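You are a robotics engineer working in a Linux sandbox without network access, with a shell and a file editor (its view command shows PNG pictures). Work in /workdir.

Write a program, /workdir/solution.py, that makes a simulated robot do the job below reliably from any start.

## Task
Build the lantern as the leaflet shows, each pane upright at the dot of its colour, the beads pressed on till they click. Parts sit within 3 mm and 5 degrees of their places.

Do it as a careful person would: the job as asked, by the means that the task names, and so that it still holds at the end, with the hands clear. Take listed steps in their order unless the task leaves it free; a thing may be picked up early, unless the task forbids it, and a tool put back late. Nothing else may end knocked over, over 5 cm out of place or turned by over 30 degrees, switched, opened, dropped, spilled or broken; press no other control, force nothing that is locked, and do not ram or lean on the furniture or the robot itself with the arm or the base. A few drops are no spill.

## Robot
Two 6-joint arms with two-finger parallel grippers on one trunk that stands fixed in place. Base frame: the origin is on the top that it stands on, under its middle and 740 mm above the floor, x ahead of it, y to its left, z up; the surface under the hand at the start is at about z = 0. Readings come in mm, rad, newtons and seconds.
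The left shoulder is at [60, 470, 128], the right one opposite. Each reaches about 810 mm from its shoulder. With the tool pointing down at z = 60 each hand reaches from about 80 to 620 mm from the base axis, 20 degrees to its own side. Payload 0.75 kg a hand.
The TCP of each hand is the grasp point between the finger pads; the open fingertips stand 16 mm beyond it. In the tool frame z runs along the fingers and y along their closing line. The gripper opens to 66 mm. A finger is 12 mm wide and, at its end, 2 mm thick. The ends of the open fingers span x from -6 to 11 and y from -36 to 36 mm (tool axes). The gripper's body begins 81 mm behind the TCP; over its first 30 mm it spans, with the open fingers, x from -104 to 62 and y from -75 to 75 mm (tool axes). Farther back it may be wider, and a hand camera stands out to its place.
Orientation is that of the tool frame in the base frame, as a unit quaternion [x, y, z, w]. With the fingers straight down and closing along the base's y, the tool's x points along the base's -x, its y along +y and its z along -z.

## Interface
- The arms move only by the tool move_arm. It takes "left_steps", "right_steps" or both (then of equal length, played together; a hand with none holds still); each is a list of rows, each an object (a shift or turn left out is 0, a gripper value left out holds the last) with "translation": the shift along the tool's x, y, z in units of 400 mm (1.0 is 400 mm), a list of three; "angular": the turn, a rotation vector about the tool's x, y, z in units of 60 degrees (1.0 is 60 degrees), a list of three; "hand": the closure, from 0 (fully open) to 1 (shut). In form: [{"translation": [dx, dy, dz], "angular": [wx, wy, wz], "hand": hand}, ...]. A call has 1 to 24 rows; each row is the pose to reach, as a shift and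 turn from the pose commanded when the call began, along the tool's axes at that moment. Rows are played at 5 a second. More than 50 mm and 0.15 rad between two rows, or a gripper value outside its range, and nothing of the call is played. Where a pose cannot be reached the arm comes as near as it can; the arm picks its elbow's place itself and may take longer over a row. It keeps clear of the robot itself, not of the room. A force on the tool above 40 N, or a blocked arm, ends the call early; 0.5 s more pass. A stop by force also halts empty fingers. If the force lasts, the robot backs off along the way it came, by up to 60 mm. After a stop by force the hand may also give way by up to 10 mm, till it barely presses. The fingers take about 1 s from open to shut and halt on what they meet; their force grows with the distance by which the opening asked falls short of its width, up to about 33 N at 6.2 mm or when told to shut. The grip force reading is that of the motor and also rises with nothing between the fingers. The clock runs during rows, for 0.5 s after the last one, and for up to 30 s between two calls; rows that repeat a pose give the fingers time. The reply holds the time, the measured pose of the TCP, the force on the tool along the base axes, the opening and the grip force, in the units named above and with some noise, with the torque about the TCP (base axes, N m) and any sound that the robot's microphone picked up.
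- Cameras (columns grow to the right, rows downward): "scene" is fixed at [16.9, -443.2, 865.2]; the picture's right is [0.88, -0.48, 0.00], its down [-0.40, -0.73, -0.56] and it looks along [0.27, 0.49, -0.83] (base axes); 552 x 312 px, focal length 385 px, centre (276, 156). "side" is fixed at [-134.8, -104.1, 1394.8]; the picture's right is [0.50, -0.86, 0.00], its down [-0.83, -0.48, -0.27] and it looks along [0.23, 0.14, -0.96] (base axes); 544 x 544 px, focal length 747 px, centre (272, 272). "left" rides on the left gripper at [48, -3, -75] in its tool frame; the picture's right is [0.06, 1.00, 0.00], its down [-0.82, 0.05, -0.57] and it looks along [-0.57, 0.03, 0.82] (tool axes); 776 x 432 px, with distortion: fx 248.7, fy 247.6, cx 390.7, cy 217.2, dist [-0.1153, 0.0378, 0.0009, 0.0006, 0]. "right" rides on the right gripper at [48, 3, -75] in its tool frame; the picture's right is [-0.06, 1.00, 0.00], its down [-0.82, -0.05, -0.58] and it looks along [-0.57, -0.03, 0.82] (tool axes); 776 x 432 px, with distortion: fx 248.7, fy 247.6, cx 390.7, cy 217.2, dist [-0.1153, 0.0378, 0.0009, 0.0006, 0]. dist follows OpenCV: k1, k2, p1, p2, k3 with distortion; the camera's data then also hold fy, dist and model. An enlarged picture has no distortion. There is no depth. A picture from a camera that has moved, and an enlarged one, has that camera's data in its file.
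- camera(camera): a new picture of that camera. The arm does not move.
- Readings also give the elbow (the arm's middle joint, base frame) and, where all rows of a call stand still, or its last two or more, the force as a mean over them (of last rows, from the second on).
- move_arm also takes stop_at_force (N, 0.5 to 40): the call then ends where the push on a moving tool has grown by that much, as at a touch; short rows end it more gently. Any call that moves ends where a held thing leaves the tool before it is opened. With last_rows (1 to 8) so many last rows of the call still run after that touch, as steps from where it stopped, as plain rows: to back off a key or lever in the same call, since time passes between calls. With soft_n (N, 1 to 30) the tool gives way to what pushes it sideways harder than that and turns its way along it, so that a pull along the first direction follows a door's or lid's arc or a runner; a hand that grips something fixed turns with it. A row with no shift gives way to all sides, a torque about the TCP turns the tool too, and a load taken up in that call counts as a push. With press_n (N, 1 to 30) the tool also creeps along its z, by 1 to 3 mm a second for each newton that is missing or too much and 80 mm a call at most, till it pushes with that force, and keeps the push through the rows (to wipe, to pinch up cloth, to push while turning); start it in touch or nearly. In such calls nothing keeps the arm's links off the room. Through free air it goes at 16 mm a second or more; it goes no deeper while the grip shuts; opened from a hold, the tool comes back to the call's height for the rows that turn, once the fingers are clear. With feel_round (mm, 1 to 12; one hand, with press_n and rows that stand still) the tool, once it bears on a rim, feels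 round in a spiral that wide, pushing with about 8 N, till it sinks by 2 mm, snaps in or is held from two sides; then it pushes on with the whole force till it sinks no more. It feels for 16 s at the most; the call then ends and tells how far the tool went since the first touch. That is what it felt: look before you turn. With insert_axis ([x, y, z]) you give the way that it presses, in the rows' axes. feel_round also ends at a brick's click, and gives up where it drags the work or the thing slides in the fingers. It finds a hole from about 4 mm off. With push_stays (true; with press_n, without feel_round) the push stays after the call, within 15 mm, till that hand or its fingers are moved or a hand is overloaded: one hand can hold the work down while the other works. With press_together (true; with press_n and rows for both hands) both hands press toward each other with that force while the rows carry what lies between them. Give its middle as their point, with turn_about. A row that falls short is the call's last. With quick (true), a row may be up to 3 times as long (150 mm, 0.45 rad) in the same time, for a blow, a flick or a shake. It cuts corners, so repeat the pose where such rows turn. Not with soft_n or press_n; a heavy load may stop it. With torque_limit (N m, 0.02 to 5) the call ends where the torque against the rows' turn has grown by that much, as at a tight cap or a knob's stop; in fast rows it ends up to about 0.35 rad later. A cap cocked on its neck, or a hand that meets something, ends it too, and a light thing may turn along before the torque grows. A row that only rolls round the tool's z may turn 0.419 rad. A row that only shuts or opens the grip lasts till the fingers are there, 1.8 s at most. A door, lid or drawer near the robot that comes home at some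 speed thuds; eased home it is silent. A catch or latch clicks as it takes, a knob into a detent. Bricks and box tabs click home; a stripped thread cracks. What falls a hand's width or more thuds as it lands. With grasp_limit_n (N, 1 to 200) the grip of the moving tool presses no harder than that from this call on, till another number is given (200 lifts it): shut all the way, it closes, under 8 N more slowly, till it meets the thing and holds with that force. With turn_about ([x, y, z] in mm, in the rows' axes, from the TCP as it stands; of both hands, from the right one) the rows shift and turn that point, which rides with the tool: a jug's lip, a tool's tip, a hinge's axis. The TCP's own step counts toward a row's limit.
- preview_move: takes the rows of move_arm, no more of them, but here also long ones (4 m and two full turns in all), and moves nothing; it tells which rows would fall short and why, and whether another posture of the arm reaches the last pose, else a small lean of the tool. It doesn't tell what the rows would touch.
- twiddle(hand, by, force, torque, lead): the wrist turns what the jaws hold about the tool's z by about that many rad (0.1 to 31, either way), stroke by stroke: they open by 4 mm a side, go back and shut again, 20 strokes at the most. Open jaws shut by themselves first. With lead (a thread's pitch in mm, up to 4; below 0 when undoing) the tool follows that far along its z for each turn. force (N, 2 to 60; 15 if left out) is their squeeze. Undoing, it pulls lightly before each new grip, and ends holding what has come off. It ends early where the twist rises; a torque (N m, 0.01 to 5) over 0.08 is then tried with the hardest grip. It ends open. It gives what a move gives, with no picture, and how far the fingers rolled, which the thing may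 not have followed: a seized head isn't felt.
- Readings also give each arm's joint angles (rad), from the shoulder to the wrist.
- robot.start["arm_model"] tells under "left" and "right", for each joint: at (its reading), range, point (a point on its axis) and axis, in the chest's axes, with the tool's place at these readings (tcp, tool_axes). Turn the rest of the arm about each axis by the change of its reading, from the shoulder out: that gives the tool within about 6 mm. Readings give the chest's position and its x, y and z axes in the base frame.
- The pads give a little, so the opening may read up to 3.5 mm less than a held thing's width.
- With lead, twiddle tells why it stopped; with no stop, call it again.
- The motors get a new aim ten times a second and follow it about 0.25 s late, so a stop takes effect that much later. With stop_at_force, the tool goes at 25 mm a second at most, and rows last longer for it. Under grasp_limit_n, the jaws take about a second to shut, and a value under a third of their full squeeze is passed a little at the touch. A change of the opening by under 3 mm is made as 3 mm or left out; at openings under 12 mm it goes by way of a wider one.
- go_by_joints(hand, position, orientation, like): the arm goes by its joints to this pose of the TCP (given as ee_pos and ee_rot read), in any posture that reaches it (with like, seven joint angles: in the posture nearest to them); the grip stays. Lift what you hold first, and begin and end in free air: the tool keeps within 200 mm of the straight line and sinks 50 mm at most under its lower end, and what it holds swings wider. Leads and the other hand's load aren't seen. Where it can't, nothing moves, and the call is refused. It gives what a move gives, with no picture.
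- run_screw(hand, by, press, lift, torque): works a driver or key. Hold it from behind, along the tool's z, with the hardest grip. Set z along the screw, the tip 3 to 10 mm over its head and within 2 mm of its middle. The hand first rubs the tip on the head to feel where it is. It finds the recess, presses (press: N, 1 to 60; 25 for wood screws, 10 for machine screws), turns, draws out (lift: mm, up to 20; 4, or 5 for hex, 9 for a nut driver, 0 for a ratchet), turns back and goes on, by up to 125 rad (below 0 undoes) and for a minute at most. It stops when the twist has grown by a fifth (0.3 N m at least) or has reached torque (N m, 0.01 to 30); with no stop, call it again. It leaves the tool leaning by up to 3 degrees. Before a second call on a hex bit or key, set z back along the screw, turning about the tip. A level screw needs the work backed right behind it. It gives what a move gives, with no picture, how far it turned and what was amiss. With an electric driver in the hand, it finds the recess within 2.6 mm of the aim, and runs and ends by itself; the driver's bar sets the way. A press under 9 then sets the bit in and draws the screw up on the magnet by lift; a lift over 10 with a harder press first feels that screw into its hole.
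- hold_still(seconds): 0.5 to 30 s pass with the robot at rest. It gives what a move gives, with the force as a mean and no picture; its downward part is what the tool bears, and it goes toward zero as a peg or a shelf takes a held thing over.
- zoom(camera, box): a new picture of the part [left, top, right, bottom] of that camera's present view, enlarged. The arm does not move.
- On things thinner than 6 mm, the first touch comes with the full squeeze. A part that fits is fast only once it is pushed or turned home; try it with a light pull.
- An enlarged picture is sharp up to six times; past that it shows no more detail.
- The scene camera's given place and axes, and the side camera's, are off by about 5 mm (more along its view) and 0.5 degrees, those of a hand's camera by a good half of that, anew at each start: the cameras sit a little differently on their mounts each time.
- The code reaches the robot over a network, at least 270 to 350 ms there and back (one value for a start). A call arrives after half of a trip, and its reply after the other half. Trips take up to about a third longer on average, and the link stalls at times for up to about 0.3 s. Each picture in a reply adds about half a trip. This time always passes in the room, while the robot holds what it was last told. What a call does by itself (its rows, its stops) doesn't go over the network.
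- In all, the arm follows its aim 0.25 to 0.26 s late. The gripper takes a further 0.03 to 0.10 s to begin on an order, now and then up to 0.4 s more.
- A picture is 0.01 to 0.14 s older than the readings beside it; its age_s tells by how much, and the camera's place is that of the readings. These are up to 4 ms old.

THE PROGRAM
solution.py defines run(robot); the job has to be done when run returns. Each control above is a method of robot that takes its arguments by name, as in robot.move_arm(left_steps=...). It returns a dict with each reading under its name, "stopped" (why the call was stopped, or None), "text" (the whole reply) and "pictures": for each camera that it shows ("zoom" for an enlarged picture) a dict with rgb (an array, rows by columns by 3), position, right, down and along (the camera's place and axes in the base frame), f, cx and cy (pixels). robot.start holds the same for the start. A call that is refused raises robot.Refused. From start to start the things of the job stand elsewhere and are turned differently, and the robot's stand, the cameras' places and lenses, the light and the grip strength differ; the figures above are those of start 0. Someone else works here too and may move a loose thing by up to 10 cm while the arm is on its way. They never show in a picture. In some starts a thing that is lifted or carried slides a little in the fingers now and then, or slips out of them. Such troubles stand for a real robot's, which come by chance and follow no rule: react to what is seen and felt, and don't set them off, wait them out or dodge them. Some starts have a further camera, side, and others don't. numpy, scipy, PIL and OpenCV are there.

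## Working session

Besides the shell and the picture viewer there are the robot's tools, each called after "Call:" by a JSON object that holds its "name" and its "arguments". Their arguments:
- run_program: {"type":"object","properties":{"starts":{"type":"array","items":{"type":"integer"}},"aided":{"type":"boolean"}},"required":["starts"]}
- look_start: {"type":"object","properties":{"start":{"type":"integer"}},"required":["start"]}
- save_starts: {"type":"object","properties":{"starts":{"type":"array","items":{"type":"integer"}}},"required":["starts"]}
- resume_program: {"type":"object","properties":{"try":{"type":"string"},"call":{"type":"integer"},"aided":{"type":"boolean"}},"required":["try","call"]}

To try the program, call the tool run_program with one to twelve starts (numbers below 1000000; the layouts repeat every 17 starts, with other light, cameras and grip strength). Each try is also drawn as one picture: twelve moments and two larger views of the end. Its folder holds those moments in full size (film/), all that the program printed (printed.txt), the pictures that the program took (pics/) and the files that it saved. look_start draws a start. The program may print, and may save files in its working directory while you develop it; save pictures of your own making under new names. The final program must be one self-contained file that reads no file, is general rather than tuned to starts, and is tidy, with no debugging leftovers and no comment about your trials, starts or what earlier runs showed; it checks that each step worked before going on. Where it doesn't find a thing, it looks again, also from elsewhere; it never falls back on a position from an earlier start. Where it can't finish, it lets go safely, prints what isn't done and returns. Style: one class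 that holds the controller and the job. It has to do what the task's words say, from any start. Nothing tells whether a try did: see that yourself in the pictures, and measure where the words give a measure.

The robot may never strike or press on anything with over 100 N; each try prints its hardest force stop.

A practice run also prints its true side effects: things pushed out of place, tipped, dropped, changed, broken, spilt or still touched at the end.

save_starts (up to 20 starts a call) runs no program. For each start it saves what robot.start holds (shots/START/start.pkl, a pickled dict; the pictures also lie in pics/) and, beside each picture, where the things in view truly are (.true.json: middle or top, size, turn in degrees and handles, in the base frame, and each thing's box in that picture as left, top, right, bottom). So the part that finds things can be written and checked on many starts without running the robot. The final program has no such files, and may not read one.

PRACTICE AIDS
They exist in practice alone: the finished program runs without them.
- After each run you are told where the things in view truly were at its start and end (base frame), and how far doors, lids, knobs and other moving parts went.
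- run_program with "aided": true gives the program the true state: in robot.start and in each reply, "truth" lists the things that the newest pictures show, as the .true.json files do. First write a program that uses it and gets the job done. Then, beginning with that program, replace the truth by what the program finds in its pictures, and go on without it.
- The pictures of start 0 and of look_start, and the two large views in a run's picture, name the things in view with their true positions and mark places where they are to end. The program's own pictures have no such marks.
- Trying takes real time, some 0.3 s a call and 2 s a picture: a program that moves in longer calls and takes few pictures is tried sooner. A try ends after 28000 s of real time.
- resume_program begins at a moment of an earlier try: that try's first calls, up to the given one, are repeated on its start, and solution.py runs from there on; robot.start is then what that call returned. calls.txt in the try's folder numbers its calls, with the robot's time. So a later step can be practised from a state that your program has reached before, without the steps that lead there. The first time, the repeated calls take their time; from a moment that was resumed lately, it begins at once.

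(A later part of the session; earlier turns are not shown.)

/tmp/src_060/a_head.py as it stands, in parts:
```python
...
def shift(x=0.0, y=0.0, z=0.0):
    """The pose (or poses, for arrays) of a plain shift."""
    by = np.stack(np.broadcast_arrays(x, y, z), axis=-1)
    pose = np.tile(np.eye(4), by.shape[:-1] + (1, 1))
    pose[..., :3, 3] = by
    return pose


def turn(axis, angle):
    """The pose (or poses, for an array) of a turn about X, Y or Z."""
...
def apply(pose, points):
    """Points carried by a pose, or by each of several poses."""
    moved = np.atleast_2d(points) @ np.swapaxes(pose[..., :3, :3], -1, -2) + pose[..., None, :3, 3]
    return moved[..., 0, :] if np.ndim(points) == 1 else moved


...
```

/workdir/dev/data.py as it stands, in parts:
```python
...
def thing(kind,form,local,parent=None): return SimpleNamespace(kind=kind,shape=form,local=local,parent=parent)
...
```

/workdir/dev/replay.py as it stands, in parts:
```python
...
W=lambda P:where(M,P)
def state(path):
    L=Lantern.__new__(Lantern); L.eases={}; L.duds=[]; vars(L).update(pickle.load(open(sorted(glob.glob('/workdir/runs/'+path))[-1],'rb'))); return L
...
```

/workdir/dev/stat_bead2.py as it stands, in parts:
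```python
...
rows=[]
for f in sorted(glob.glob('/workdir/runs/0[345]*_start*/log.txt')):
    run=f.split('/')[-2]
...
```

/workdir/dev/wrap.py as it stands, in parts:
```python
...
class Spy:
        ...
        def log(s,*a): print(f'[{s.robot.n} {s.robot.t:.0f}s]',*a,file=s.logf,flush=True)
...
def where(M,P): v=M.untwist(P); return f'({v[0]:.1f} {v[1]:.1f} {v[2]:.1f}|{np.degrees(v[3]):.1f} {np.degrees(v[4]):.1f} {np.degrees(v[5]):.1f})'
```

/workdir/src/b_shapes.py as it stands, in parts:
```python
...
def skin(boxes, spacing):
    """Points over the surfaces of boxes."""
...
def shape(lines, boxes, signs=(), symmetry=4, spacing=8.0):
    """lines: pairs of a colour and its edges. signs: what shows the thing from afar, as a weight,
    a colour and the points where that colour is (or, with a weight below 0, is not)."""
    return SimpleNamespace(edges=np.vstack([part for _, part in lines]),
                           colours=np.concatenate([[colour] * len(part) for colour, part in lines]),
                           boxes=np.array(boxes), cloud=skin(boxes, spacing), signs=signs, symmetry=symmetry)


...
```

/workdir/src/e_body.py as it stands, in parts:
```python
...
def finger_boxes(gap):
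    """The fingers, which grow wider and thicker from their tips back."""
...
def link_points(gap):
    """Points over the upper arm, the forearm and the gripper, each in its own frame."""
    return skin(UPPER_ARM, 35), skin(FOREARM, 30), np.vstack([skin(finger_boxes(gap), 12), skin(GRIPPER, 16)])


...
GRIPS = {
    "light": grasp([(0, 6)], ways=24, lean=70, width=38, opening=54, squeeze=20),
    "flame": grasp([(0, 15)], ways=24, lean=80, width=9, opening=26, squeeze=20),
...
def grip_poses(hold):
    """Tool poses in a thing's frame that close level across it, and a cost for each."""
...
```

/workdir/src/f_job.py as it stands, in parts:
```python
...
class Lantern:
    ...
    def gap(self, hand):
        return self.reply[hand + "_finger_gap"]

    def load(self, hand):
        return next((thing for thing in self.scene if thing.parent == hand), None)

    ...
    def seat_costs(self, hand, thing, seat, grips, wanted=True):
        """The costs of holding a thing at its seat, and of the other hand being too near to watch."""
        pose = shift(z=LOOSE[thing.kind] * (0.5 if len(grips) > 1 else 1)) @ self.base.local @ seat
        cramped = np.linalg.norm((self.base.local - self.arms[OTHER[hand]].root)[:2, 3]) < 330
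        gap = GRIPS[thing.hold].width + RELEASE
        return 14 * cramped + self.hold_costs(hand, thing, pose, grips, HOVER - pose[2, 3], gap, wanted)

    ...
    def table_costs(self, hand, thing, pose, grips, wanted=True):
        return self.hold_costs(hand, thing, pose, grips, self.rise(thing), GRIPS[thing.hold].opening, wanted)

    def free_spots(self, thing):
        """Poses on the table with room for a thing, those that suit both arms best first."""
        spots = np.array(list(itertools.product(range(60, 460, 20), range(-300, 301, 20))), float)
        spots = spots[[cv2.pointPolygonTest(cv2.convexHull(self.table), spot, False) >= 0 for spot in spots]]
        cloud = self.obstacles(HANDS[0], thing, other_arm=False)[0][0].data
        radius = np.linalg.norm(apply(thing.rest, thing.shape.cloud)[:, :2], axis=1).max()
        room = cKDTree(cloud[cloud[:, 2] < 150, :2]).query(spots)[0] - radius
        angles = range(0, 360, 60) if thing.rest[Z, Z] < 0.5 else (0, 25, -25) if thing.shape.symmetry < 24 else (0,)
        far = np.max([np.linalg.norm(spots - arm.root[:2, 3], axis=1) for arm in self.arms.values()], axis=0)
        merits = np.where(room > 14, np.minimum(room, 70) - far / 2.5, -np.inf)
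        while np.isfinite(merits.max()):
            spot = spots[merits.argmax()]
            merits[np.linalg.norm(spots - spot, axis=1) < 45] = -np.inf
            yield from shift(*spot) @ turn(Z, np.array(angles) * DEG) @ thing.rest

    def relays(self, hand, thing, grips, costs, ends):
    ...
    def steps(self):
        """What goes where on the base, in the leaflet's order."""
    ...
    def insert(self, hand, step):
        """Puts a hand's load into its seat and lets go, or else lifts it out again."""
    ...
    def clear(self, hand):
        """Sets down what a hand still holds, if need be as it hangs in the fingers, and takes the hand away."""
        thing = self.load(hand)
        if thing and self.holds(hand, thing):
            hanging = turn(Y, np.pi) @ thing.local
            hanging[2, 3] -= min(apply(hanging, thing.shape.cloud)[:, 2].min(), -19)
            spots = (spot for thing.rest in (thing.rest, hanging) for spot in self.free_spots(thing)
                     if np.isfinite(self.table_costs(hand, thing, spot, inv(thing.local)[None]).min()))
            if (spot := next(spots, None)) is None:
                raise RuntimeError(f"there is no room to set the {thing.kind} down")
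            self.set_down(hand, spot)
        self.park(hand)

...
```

```bash
cd /workdir; dev/lg 050_start103 . 170 | awk '$1>=835 && $1<=1010' | grep -v -E 'poise|sink|find (leaflet|block)|find_panes' | head -60; echo; dev/lg 051_start120 . 170 | awk '$1>=490 && $1<=560' | grep -v -E 'poise|sink|find (leaflet|block)' | head -30
```

```text
847 follow_base (369.1 -42.8 0|0 0 77.0)
847 find bead 0.21@264,-125 0.22@160,-248 0.10@641,-638 0.18@627,-655
847 take_stock True
853 measure False part (0 0 0|0 0 0) base (0 0 0|0 0 0) wr S0 1:0/5:4 ba44/260 pa100/56 pa0/37 pa52/48 ro76/365 po90/42 po65/78 po71/42 po89/122 be0/228 be77/132 [0, -0.3
853 RAISE in check RuntimeError("the bead isn't seen at its place")
853 CHECKPOINT trouble real 2679 cpu 123
870 follow_base (369.3 -43.1 0|0 0 76.8)
870 find bead 0.42@265,-124 0.40@160,-249 0.11@628,-658
870 take_stock True
870 CHECKPOINT recovered real 2713 cpu 129
870 choose bead right at (627.7 -658.0 0|0 0 0) tilt 10
874 locate bead False gain 0.15 be17/63 (627.7 -658.0 0|0 0 0)
874 RAISE in take RuntimeError("the bead isn't where it was")
874 CHECKPOINT trouble real 2722 cpu 130
892 follow_base (369.0 -42.9 0|0 0 76.9)
892 find bead 0.46@161,-249 0.47@265,-124 0.05@627,-656 0.04@642,-637
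892 take_stock True
892 CHECKPOINT recovered real 2755 cpu 137
892 choose bead right at (627.5 -656.5 0|0 0 0) tilt 10
896 locate bead False gain 0.17 be9/65 (627.5 -656.5 0|0 0 0)
896 RAISE in take RuntimeError("the bead isn't where it was")
896 CHECKPOINT trouble real 2764 cpu 138
914 follow_base (369.1 -43.0 0|0 0 76.7)
914 find bead 0.39@265,-124 0.23@161,-248 0.02@641,-638 0.02@628,-658
914 take_stock True
914 CHECKPOINT recovered real 2795 cpu 145
914 choose bead right at (628.4 -658.1 0|0 0 0) tilt 10
918 locate bead False gain 0.15 be21/65 (628.4 -658.1 0|0 0 0)
918 RAISE in take RuntimeError("the bead isn't where it was")
918 CHECKPOINT trouble real 2805 cpu 146
936 follow_base (369.3 -42.8 0|0 0 76.9)
936 find bead 0.40@265,-124 0.32@161,-249 0.00@629,-657
936 take_stock True
936 CHECKPOINT recovered real 2834 cpu 152
936 choose bead right at (628.7 -656.9 0|0 0 0) tilt 10
940 locate bead False gain 0.16 be14/64 (628.7 -656.9 0|0 0 0)
940 RAISE in take RuntimeError("the bead isn't where it was")
940 CHECKPOINT trouble real 2843 cpu 153
958 follow_base (369.2 -42.7 0|0 0 76.9)
958 find bead 0.38@161,-249 0.45@265,-124 0.00@642,-638 0.00@628,-658
958 take_stock True
958 CHECKPOINT recovered real 2873 cpu 160
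958 choose bead right at (161.1 -249.1 0|0 0 0) tilt 10
961 locate bead True gain 0.90 be81/65 (160.7 -250.4 -1.0|0 0 0)
965 close_on gap 17.1 force 33.4 (-1.1 0 21.0|44.0 164.7 3.7)
966 CHECKPOINT took_bead real 2887 cpu 162
974 measure True part (-2.1 1.1 0.9|0 0 0) base (-0.9 -0.4 0|0 0 0) wr [0.4 0.1 0.5] S62 ba39/240 pa1/54 pa97/40 ro79/346 po92/138 po91/83 po95/40 be75/108 be62/143 [0, -
974 CHECKPOINT lined real 2909 cpu 164
977 measure True part (-0.7 -0.1 1.1|0 0.1 0) base (-0.2 -0.3 0|0 0 0) wr [0.2 -0.1 -0.2] S57 0.25:44/1:57 ba31/110 ro80/325 be57/124 [0, 0, 0, 0]
988 eased (-2.3 -0.7 2.1|0 0.3 0.1) F 5 8 8
990 measure True part (0.5 0 0.3|0 0 0) base (-0.2 0 0|0 0 0) wr [0. 0. -0.] S37 0.25:37/1:37/5:36 ba28/92 ro78/301 be37/110 [0, 0, 0, 0]
990 enter True
997 eased (-1.1 -0.8 -7.5|-0.3 -0.3 0) F 4 9 7
999 insert True
1001 measure False part (0 0 0|0 0 0) base (0 0 0|0 0 0) wr S5 ba36/157 pa0/38 ro84/283 po76/46 po91/49 be61/60 be5/135 [0, 0, 0, 0]
1008 measure True part (5.5 -1.7 0.4|-3.4 4.3 0.1) base (0.3 0.1 0|0 0 0.1) wr S44 1:1/5:44 ba54/231 pa0/36 pa97/42 ro82/386 po63/88 po76/39 po87/58 be68/115 be44/185 [0,
1008 check [14.94 5.8 0.49] 5.5 False
1008 check False
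1008 choose bead right at (317.4 -60.3 116.5|-2.8 -5.2 -72.8) tilt 30

494 eased (1.3 0.3 85.2|0 0 -0.1) F 2 7 0
496 measure True part (-0.1 0 0.1|0.2 0.3 0.3) base (-0.2 0.1 0|0 0 0) wr [0.3 0.1 -0.3] S90 ba54/127 pa90/64 pa100/56 pa90/274 po71/87 po50/69 po95/20 po89/96 li29/24 [-
496 enter True
508 eased (2.2 -1.2 15.0|0.1 0.1 0.3) F -6 -7 2
510 insert False
510 RAISE in advance RuntimeError("the pane can't be brought to its place as it is held")
510 CHECKPOINT trouble real 1159 cpu 73
532 follow_base (369.3 -46.4 0|0 0 76.0)
532 find_panes yellow:0.23
532 find roof 0.55@531,278
532 find bead 0.38@128,-117 0.33@160,-252 0.35@265,-126 0.32@54,-143
532 take_stock True
532 CHECKPOINT recovered real 1237 cpu 79
541 locate pane True gain 0.66 pa90/436 (-64.3 -0.2 56.0|0 141.7 0.1)
545 locate pane True gain 0.84 pa95/208 (-66.2 0 55.3|-0.5 141.2 0.1)
550 close_on gap 2.0 force 30.2 (-24.3 0 38.9|147.2 0.3 103.1)
552 CHECKPOINT handed real 1285 cpu 80
```

View /workdir/runs/054_start137/film.png

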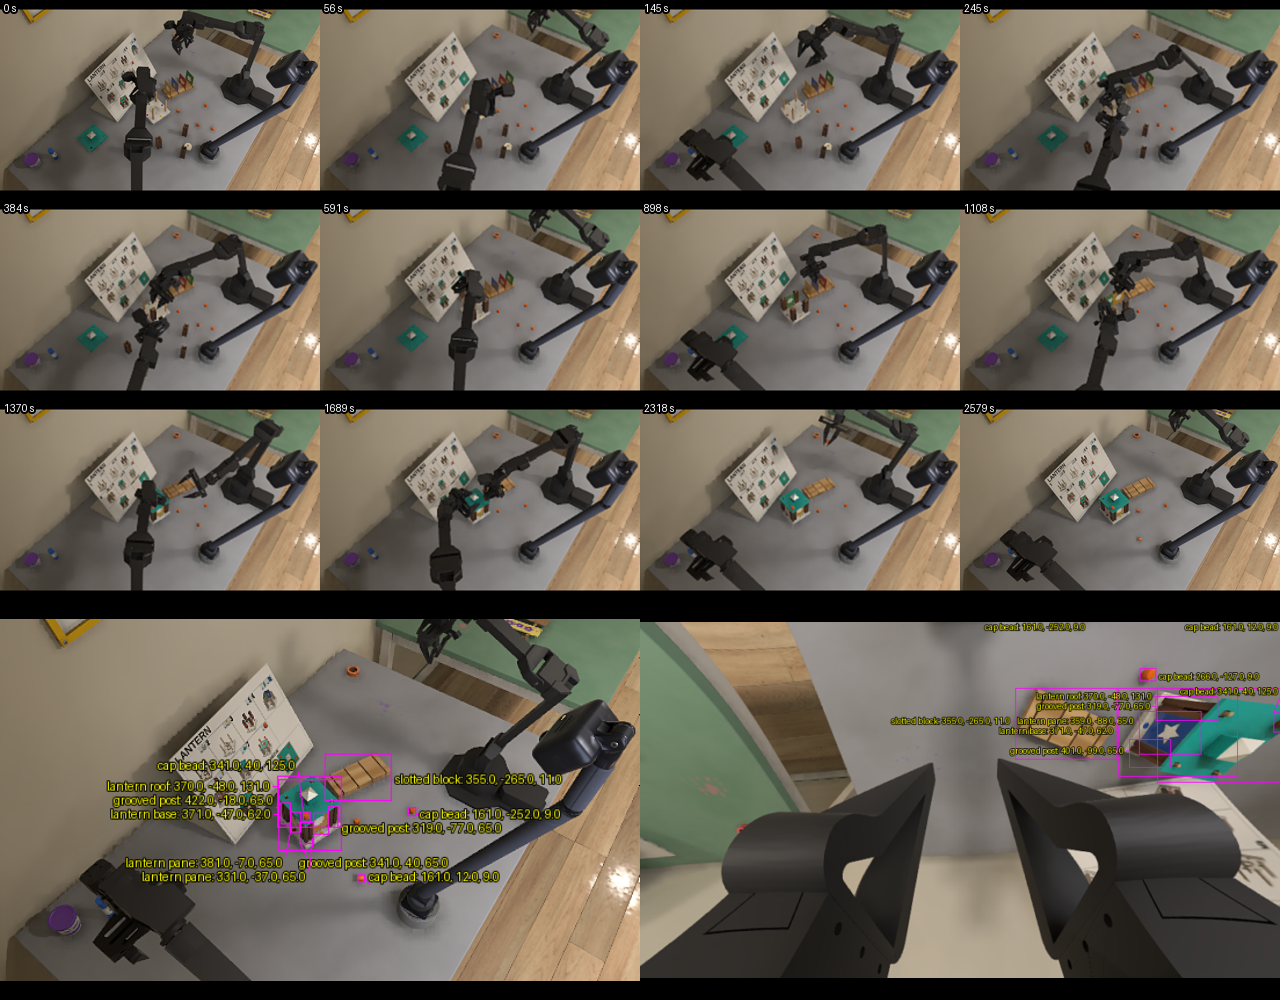

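```bash
cd /workdir; dev/lg 050_start103 . 170 | awk '$1>=1240 && $1<=1330' | grep -v -E 'poise|sink|find (leaflet|block)|find_panes' | sed -E 's/ (ro|pa|po|li|ba)[0-9]+\/[0-9]+//g; s/ \[[-0-9., ]*\]?$//' | tail -22; cd dev; cat > /tmp/nw.py <<'E'
import sys; sys.path.insert(0,'/workdir/dev')
from replay import *
for p in ('050_start103/ck_1296*','051_start120/ck_0510*'):
    L=state(p); h=next(h for h in HANDS if L.load(h)); t=L.load(h); print(p,h,t.kind,W(t.local),'misses',t.misses,'barred',{k:len(v) for k,v in L.barred.items()})
    print(' tips',apply(inv(t.local),skin(finger_boxes(L.gap(h))[:2],99))[:,2].min())
    for st in L.steps():
        if st.kind==t.kind and st.colour==t.colour:
            g=grip_poses(t.hold)[0]; print(' seat',st.seat[:3,3],L.seat_costs(h,t,st.seat,inv(t.local)[None]).min(),[np.isfinite(L.seat_costs(k,t,st.seat,g)).sum() for k in HANDS])
    print(' put',[L.table_costs(h,t,s,inv(t.local)[None]).min().round(1) for s in itertools.islice(L.free_spots(t),8)])
E
python3 /tmp/nw.py
```

```text
1249 eased (0.1 1.0 10.6|0.1 0 0.1) F -4 -1 15
1252 measure True part (0 -0.1 -1.1|0 0 0) base (0 -0.2 0|0 0 0) wr [-0.1 -0.1 -0. ] S55 0.25:26/1:55 be38/90 be55/70
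1260 eased (-0.4 -0.5 11.5|-0.1 0 0.3) F -9 -11 12
1263 measure True part (-0.1 0 -0.1|0 0 0) base (0 0 0|0 0 0) wr [0.1 0.1 0.1] S58 be40/91 be58/67
1272 eased (-0.2 0.5 11.6|0 -0.2 0.1) F -8 -9 14
1275 measure True part (0.1 0 0|0 0 0) base (0.1 -0.1 0|0 0 0) wr [0. 0. 0.1] S58 be39/89 be58/68
1281 eased (-0.1 -0.4 11.4|0 0.4 0) F -8 -10 13
1284 measure True part (0 0 0|0 0 0) base (0.1 -0.1 0|0 0 0) wr [-0.1 -0. 0. ] S59 be40/86 be59/71
1292 eased (-0.4 -2.4 1.5|-0.2 0 -0.1) F -5 -4 20
1294 measure True part (-3.3 0.3 -5.8|0 -0.4 0) base (0.2 -0.1 0|0 0 0) wr [-0.1 0.2 -0.1] S53 0.25:26/1:20/5:53 be34/106 be53/69 
1295 enter False
1296 insert False
1296 RAISE in advance RuntimeError("the bead can't be brought to its place as it is held")
1296 CHECKPOINT trouble real 4075 cpu 223
1314 follow_base (369.4 -42.3 0|0 0 77.4)
1314 find bead 0.38@265,-123 0.09@643,-634 0.00@629,-652
1314 take_stock True
1314 CHECKPOINT recovered real 4127 cpu 228
1314 RAISE in advance RuntimeError("the bead can't be brought to its place as it is held")
050_start103/ck_1296* right bead (-5.4 1.6 8.5|89.8 155.4 1.1) misses 1 barred {'left': 0, 'right': 0}
 tips -7.626989400151924
 seat [ 42.  42. 116.] inf [np.int64(84), np.int64(63)]
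 seat [-42.  42. 116.] inf [np.int64(43), np.int64(132)]
 seat [-42. -42. 116.] inf [np.int64(9), np.int64(106)]
 seat [ 42. -42. 116.] inf [np.int64(42), np.int64(36)]
 put [np.float64(inf), np.float64(inf), np.float64(inf), np.float64(inf), np.float64(inf), np.float64(inf), np.float64(inf), np.float64(inf)]
051_start120/ck_0510* right pane (-62.5 -0.7 55.3|-1.1 142.4 -0.8) misses 2 barred {'left': 0, 'right': 0}
 tips 65.25619923744112
 seat [42.  0. 20.] inf [np.int64(6), np.int64(2)]
 put [np.float64(1.3), np.float64(2.4), np.float64(1.3), np.float64(1.2), np.float64(1.1), np.float64(1.2), np.float64(6.6), np.float64(inf)]
```

```bash
cd /workdir; python3 - <<'E'
def sub(f,a,b):
    s=open(f).read(); assert s.count(a)==1,(f,a,s.count(a)); open(f,'w').write(s.replace(a,b))
sub('src/f_job.py','''        """Poses on the table with room for a thing, those that suit both arms best first."""
''','''        """Poses on the table with room for a thing, those that suit both arms best first. They are
        raised by what the fingers that hold the thing stand out below it."""
''')
sub('src/f_job.py','''        merits = np.where(room > 14, np.minimum(room, 70) - far / 2.5, -np.inf)
''','''        merits, z = np.where(room > 14, np.minimum(room, 70) - far / 2.5, -np.inf), 0.0
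        if thing.parent in HANDS:
            z = max(0.0, 1.5 - apply(thing.rest @ inv(thing.local), link_points(0)[2])[:, 2].min())
''')
sub('src/f_job.py','''            yield from shift(*spot) @ turn(Z, np.array(angles) * DEG) @ thing.rest
''','''            yield from shift(*spot, z) @ turn(Z, np.array(angles) * DEG) @ thing.rest
''')
sub('src/f_job.py','''            hanging[2, 3] -= min(apply(hanging, thing.shape.cloud)[:, 2].min(), -19)
''','''            hanging[2, 3] -= apply(hanging, thing.shape.cloud)[:, 2].min()
''')
E
cd dev; python3 /tmp/nw.py; cd ..; for s in 136 137 149 153; do dev/lg 062_start$s . 150 | awk '/choose light/{f=1} /fit_light/{exit} f' | grep -v -E 'poise|CHECK' | sed -E 's/ (ro|pa|po|li|ba)[0-9]+\/[0-9]+//g; s/ \[[-0-9., ]*\]?$//'; done | head -70
```

```text
050_start103/ck_1296* right bead (-5.4 1.6 8.5|89.8 155.4 1.1) misses 1 barred {'left': 0, 'right': 0}
 tips -7.626989400151924
 seat [ 42.  42. 116.] inf [np.int64(84), np.int64(63)]
 seat [-42.  42. 116.] inf [np.int64(43), np.int64(132)]
 seat [-42. -42. 116.] inf [np.int64(9), np.int64(106)]
 seat [ 42. -42. 116.] inf [np.int64(42), np.int64(36)]
 put [np.float64(6.3), np.float64(6.2), np.float64(6.4), np.float64(6.3), np.float64(6.3), np.float64(6.4), np.float64(6.4), np.float64(inf)]
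051_start120/ck_0510* right pane (-62.5 -0.7 55.3|-1.1 142.4 -0.8) misses 2 barred {'left': 0, 'right': 0}
 tips 65.25619923744112
 seat [42.  0. 20.] inf [np.int64(6), np.int64(2)]
 put [np.float64(1.3), np.float64(2.4), np.float64(1.3), np.float64(1.2), np.float64(1.1), np.float64(1.2), np.float64(6.6), np.float64(inf)]
69 choose light left at (253.4 356.8 0|0 0 0) tilt 0
72 locate light True gain 0.48 (256.3 355.9 1.5|0 0 0)
76 close_on gap 36.0 force 17.7 (-0.8 0 21.3|46.4 173.7 -0.2)
85 measure True part (0.1 0.1 -0.8|-0.2 -0.9 0) base (-0.4 0.1 0|0 0 0) wr [0. 0.5 0.6] S79
89 measure True part (0.2 0 0.2|0 0.1 0) base (-0.2 0.2 0|0 0 0) wr [-0.9 0.7 0.6] S81 0.25:81/1:87
94 sink 3.8 0 (-0.7 0.7 4.5|-0.1 0 0.2) F 0 1 3
95 sink 1.0 0 (-0.9 0.8 4.0|0 0.1 0.2) F 1 -1 6
96 sink 2.6 5 (-0.8 0.9 3.4|0.1 0.1 0) F 4 -7 11
97 eased (-0.8 0.9 3.4|0.1 0.1 0) F 0 0 4
99 tipped [0.87 -0.5 ] (0.7 -0.6 1.7|0.3 0.2 -0.1) F -6 11 0
100 sink -2.3 0 (-1.1 0.5 1.7|0.3 0.1 -0.1) F 1 -3 10
101 eased (-1.0 0.5 1.8|0.3 0.1 -0.1) F 3 -5 5
103 measure True part (-0.1 0 0|0 -0.1 0) base (0 0.1 0|0 0 0) wr [0.4 0. 0.2] S68 0.25:68/1:73
103 enter True
104 eased (0.2 -0.6 2.0|0.3 0.2 -0.1) F -4 6 2
105 sink -1.5 0 (0.1 -0.5 1.9|0.3 0.2 -0.1) F -3 2 8
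106 eased (0.1 -0.5 2.0|0.3 0.2 -0.1) F -6 9 2
108 insert True
110 measure True part (0.4 0.1 0.1|-0.2 0 0) base (0.3 0.1 0|0 0 0) wr S81
110 check [0.37 0.2 0.06] 0.2 False
110 check True
69 choose light right at (101.7 28.7 0|0 0 0) tilt 0
74 locate light True gain 0.76 (101.6 28.1 1.7|0 0 0)
80 close_on gap 36.2 force 18.0 (0.5 0 20.9|-156.0 -89.6 0.1)
90 measure True part (0.5 0 0|0.4 -1.3 0) base (0.6 0 0|0 0 0.1) wr [0.3 0.9 0.5] S73
94 measure True part (0.1 0 0.1|0 0.1 0) base (0.1 0 0|0 0 0) wr [0. -0.3 0.2] S82 0.25:82/1:84
98 sink 4.3 0 (-0.1 -0.3 4.3|0.2 0.1 -0.1) F 1 0 5
99 sink 1.0 0 (0.1 0 3.9|0.2 0.1 -0.1) F 1 2 7
100 sink 2.4 5 (0.2 0 3.7|-0.1 -0.2 -0.2) F 0 2 10
101 eased (0 0.3 3.7|0 -0.1 -0.1) F -8 -8 2
103 tipped [0.5 0.86] (0.2 1.3 1.9|0 0.1 0) F -4 -6 2
104 sink -2.1 0 (-0.7 -0.4 1.9|0 -0.3 0) F -2 -2 8
105 eased (-0.7 -0.4 2.0|0 -0.3 0) F -5 -6 3
107 measure True part (-0.2 0 -0.2|0 -0.2 0) base (0.1 0 0|0 0 0) wr [0.1 0.1 0.1] S76 0.25:76/1:75
107 enter True
108 sink -0.5 0 (0.2 1.1 2.2|-0.2 -0.3 0) F -4 -5 4
109 eased (0.1 1.1 2.2|0 -0.2 0) F -9 -9 2
110 sink -1.5 0 (0.2 1.0 2.2|0 -0.2 0) F 0 1 8
111 eased (0.1 1.1 2.2|0 -0.2 0) F -4 -3 3
113 insert True
115 measure True part (-0.1 0.4 0.8|-0.2 0 0) base (0.1 0 0|0 0 0) wr S79
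115 check [-0.1 0.53 0.78] 0.2 False
115 check True
65 choose light left at (335.1 389.6 0|0 0 0) tilt 50
65 choose light left at (335.1 389.6 0|0 0 0) tilt 50
69 locate light True gain 0.55 (335.0 389.6 2.3|0 0 0)
73 close_on gap 8.0 force 19.3 (-19.1 0 23.5|-97.8 97.4 -45.3)
82 measure True part (0.6 0.2 -0.5|-0.2 -0.1 -0.1) base (-0.2 0.1 0|0 0 0) wr [0.4 -0.1 -0.5] S79
86 measure True part (0 0 0.4|0 -0.1 0) base (-0.2 -0.3 0|0 0 0.1) wr [0.3 -0.2 -0.6] S90
93 sink 2.0 0 (0 0.3 3.5|-0.1 0.4 0.2) F -8 8 6
94 eased (0.6 0.6 2.4|0.2 0.2 0.2) F -7 7 4
96 tipped [-0. 1.] (-0.2 0.6 1.8|0 -0.1 0.1) F -2 2 -4
97 sink -2.3 0 (-0.1 -2.7 0.7|-0.4 -0.4 -0.1) F -3 2 5
98 eased (-0.3 -2.5 0.5|-0.3 -0.3 -0.2) F -2 2 3
100 measure True part (-0.3 0 -0.2|0 -0.1 0) base (0.1 0 0|0 0 0) wr [-0.4 -0.6 0.8] S70 0.25:70/1:75
100 enter True
101 eased (-0.8 -0.7 1.2|0 -0.2 -0.1) F -10 7 3
102 sink -2.2 0 (-0.7 -1.5 1.0|-0.4 -0.2 0) F -2 3 5
103 eased (-0.7 -1.4 0.9|-0.4 0 0) F -5 4 4
105 insert True
107 measure True part (-0.3 0.4 0.7|0 -0.3 0) base (-1.5 4.7 0|0 0 1.8) wr S86
107 check [-0.48 0.42 0.74] 0.3 False
107 check True
66 choose light left at (253.5 357.9 0|0 0 0) tilt 0
69 locate light True gain 0.57 (254.7 355.8 2.6|0 0 0)
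74 close_on gap 35.9 force 18.8 (-0.6 0 22.0|-46.2 -173.9 -0.2)
83 measure True part (-0.1 0.1 1.3|-0.3 -1.0 0) base (-0.1 0.5 0|0 0 0) wr [-0.4 0.4 0.4] S78
87 measure True part (0.2 0 0.3|0 0.1 0) base (-0.1 -0.3 0|0 0 0) wr [-0.5 0.6 0.9] S77 0.25:77/1:81
92 sink 3.7 0 (-0.7 0.4 6.0|0.1 0.2 0) F 0 -1 8
93 sink 4.6 5 (-0.3 0.2 5.7|0.1 0.1 0) F -3 6 8
```

```bash
cd /workdir; cat > /tmp/li.py <<'E'
import sys; sys.path.insert(0,'/workdir/dev')
from replay import *
import re
for d in sorted(glob.glob('/workdir/runs/05[0-2]_*')+glob.glob('/workdir/runs/062_*')):
    try: txt=open(d+'/log.txt').read()
    except: continue
    ck=glob.glob(d+'/ck_*fit_light*'); ln=sorted(glob.glob(d+'/ck_*lined*'))
    if not ck: continue
    part=txt[:txt.index('fit_light')]
    L=state(ln[0][len('/workdir/runs/'):]); t=[t for t in L.scene if t.kind=='light'][0]
    if t.parent not in HANDS: continue
    tips=apply(inv(t.local),np.array([(x,0,16) for x in (-1,8.8)]))[:,2].min()
    e=re.findall(r'eased \(\S+ \S+ (\S+)\|',part); c=re.findall(r'check \[(.*?)\]',part); z=re.findall(r'locate light True.*\(\S+ \S+ (\S+)\|',part)
    print(d[-12:],t.hold,'tilt',round(np.degrees(np.arccos(-t.local[2,2]))),'z',z[0],'tips',tips.round(1),'stop',e[-1],'sum',round(tips+float(e[-1]),1),'check',c[-1].split()[2],len(e))
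E
python3 /tmp/li.py
```

```text
050_start100 light tilt 2 z 2.1 tips 6.1 stop 0.9 sum 7.0 check 1.04 4
050_start101 light tilt 0 z 2.3 tips 8.5 stop 0.5 sum 9.0 check 0.94 4
050_start102 light tilt 2 z 2.5 tips 5.6 stop 2.4 sum 8.0 check 1.05 67
050_start103 light tilt 2 z 1.4 tips 6.0 stop 1.5 sum 7.5 check 0.95 4
050_start104 light tilt 1 z 2.0 tips 8.5 stop -0.0 sum 8.5 check 0.85 4
050_start105 light tilt 11 z 2.1 tips 8.0 stop 2.5 sum 10.5 check 0.14 8
050_start106 flame tilt 2 z 1.4 tips 16.6 stop 1.1 sum 17.7 check 1.07 4
050_start107 light tilt 1 z 1.1 tips 5.3 stop 1.6 sum 6.9 check 0.95 4
050_start108 light tilt 0 z 1.5 tips 7.3 stop 0.6 sum 7.9 check 1.19 4
/050_start97 light tilt 1 z 2.6 tips 6.2 stop 0.6 sum 6.8 check 0.85 4
/050_start98 flame tilt 50 z 2.1 tips 24.6 stop 2.6 sum 27.2 check 1.17 4
/050_start99 light tilt 1 z 2.2 tips 6.2 stop 1.4 sum 7.6 check 0.72 4
051_start109 light tilt 1 z 2.3 tips 6.4 stop 1.4 sum 7.8 check 1.03 4
051_start110 light tilt 1 z 2.4 tips 5.1 stop 1.4 sum 6.5 check 0.77 4
051_start111 light tilt 1 z 1.1 tips 7.7 stop 1.1 sum 8.8 check 0.92 4
051_start112 light tilt 1 z 1.6 tips 5.0 stop 2.6 sum 7.6 check 1.05 4
051_start113 light tilt 2 z 1.9 tips 8.6 stop -0.2 sum 8.4 check 1.19 4
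051_start114 light tilt 2 z 1.7 tips 6.2 stop 0.8 sum 7.0 check 0.96 4
051_start115 flame tilt 51 z 2.8 tips 23.0 stop 10.0 sum 33.0 check 0.87 9
051_start116 light tilt 1 z 1.3 tips 6.2 stop 2.6 sum 8.8 check 0.04 4
051_start117 light tilt 0 z 2.7 tips 7.6 stop 2.1 sum 9.7 check 1.03 4
051_start118 light tilt 0 z 1.7 tips 7.2 stop 0.4 sum 7.6 check 0.82 4
051_start119 light tilt 1 z 1.8 tips 6.8 stop 1.3 sum 8.1 check -0.24 4
051_start120 light tilt 1 z 2.0 tips 5.7 stop 1.6 sum 7.3 check 0.96 4
052_start115 flame tilt 49 z 1.9 tips 17.1 stop 2.0 sum 19.1 check 0.78 4
062_start136 light tilt 1 z 1.5 tips 4.5 stop 2.0 sum 6.5 check 0.06 4
062_start137 light tilt 1 z 1.7 tips 4.9 stop 2.2 sum 7.1 check 0.78 4
062_start149 flame tilt 50 z 2.3 tips 17.9 stop 0.9 sum 18.8 check 0.74 4
062_start153 light tilt 1 z 2.6 tips 7.3 stop 2.9 sum 10.2 check 0.57 4
```

```bash
cd /workdir; sed -i 's/"light": grasp(\[(0, 6)\]/"light": grasp([(0, 7)]/' src/e_body.py; grep -n '"light": grasp' src/e_body.py; cp dev/stub.py solution.py; cd dev; export OMP_NUM_THREADS=1; (python3 dry.py 0-8 > /tmp/o1 2>&1 & python3 dry.py 9-16 > /tmp/o2 2>&1; wait); cat /tmp/o1 /tmp/o2 | cut -c1-200
```

```text
103:    "light": grasp([(0, 7)], ways=24, lean=70, width=38, opening=54, squeeze=20),
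0 OK  [320.  52.]  li:L0 po:L10 po:L20 po:L10 po:L10 pa:R20 pa:R50 pa:R60~L20 pa:L40 ro:L20 be:L10 be:L20 be:L10 be:L10 38s
1 OK  [370. -48.]  li:L10_R0 po:R10 po:R20 po:R20 po:L20 pa:R20 pa:R10 pa:R40 pa:R10 ro:L30 be:R10 be:R10 be:R20 be:R20 22s
2 OK  [346. 185.]  li:L0 po:L10 po:L10 po:L10 po:L10 pa:R40~L40 pa:L40 pa:R40~L40 pa:L20 ro:L20 be:L10 be:L10 be:L10 be:L20 33s
3 OK  [187.  47.]  li:R10 po:L10 po:L10 po:L10 po:L20 pa:R20 pa:R40~L40 pa:R10 pa:R10 ro:L20 be:L10 be:L10 be:R10 be:L10 32s
4 OK  [ 95. 269.]  li:L0 po:L10 po:L10 po:L10 po:L20 pa:R40~L40 pa:R40~L40 pa:R40~L40 pa:R40~L40 ro:L10 be:L10 be:L30 be:L30 be:R20_L10 37s
5 OK  [155.  49.]  li:L0 po:L10 po:L10 po:L10 po:L20 pa:R20 pa:R10 pa:R40~L40 pa:L30 ro:L20 be:L10 be:L10 be:L10 be:R20 30s
6 OK  [358. 186.]  li:L0 po:L0 po:L10 po:L10 po:L10 pa:R40~L40 pa:R40~L40 pa:R40~L40 pa:L40 ro:L10 be:L10 be:L10 be:L10 be:L10 32s
7 OK  [430. -70.]  li:R10 po:R20 po:L30 po:L30 po:R50 pa:R20 pa:R40 pa:R20 pa:R20 ro:L30 be:R20 be:R20 be:R10 be:R10 16s
9 OK  [297. -87.]  li:R0 po:L20 po:R10 po:L40 po:L20 pa:R10 pa:R10 pa:R10 pa:R0 ro:L20 be:R10 be:R10 be:R20 be:R20 25s
10 OK  [225.  78.]  li:R20_L0 po:L10 po:L10 po:R0 po:L10 pa:L10 pa:L10 pa:L10 pa:L10 ro:R10 be:L10 be:L10 be:L10 be:L10 25s
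11 OK  [274. 156.]  li:L0 po:L10 po:L10 po:L10 po:L10 pa:R50 pa:L40 pa:L50 pa:L30 ro:L10 be:L10 be:L10 be:L10 be:L10 22s
12 OK  [357. 113.]  li:L0 po:L20 po:L10 po:L10 po:L10 pa:R60~L20 pa:R50 pa:R40 pa:R60~L20 ro:L20 be:L10 be:L10 be:L10 be:R20 37s
13 OK  [467. -24.]  li:L50f po:L40 po:L30 po:L40 po:L10_R30 pa:R20 pa:R40~L40 pa:R20 pa:R40 ro:L40 be:L30 be:L20 be:R20 be:R20 31s
14 OK  [319.  63.]  li:L0 po:L20 po:L10 po:L20 po:L20 pa:R20 pa:R30 pa:R20 pa:R50~L20 ro:L20 be:L10 be:L10 be:R20 be:L10 27s
15 OK  [275.  50.]  li:L0 po:R20 po:L10 po:L10 po:L10 pa:R40~L40 pa:R20 pa:R20 pa:R20 ro:L10 be:L10 be:L10 be:L10 be:R10 29s
```

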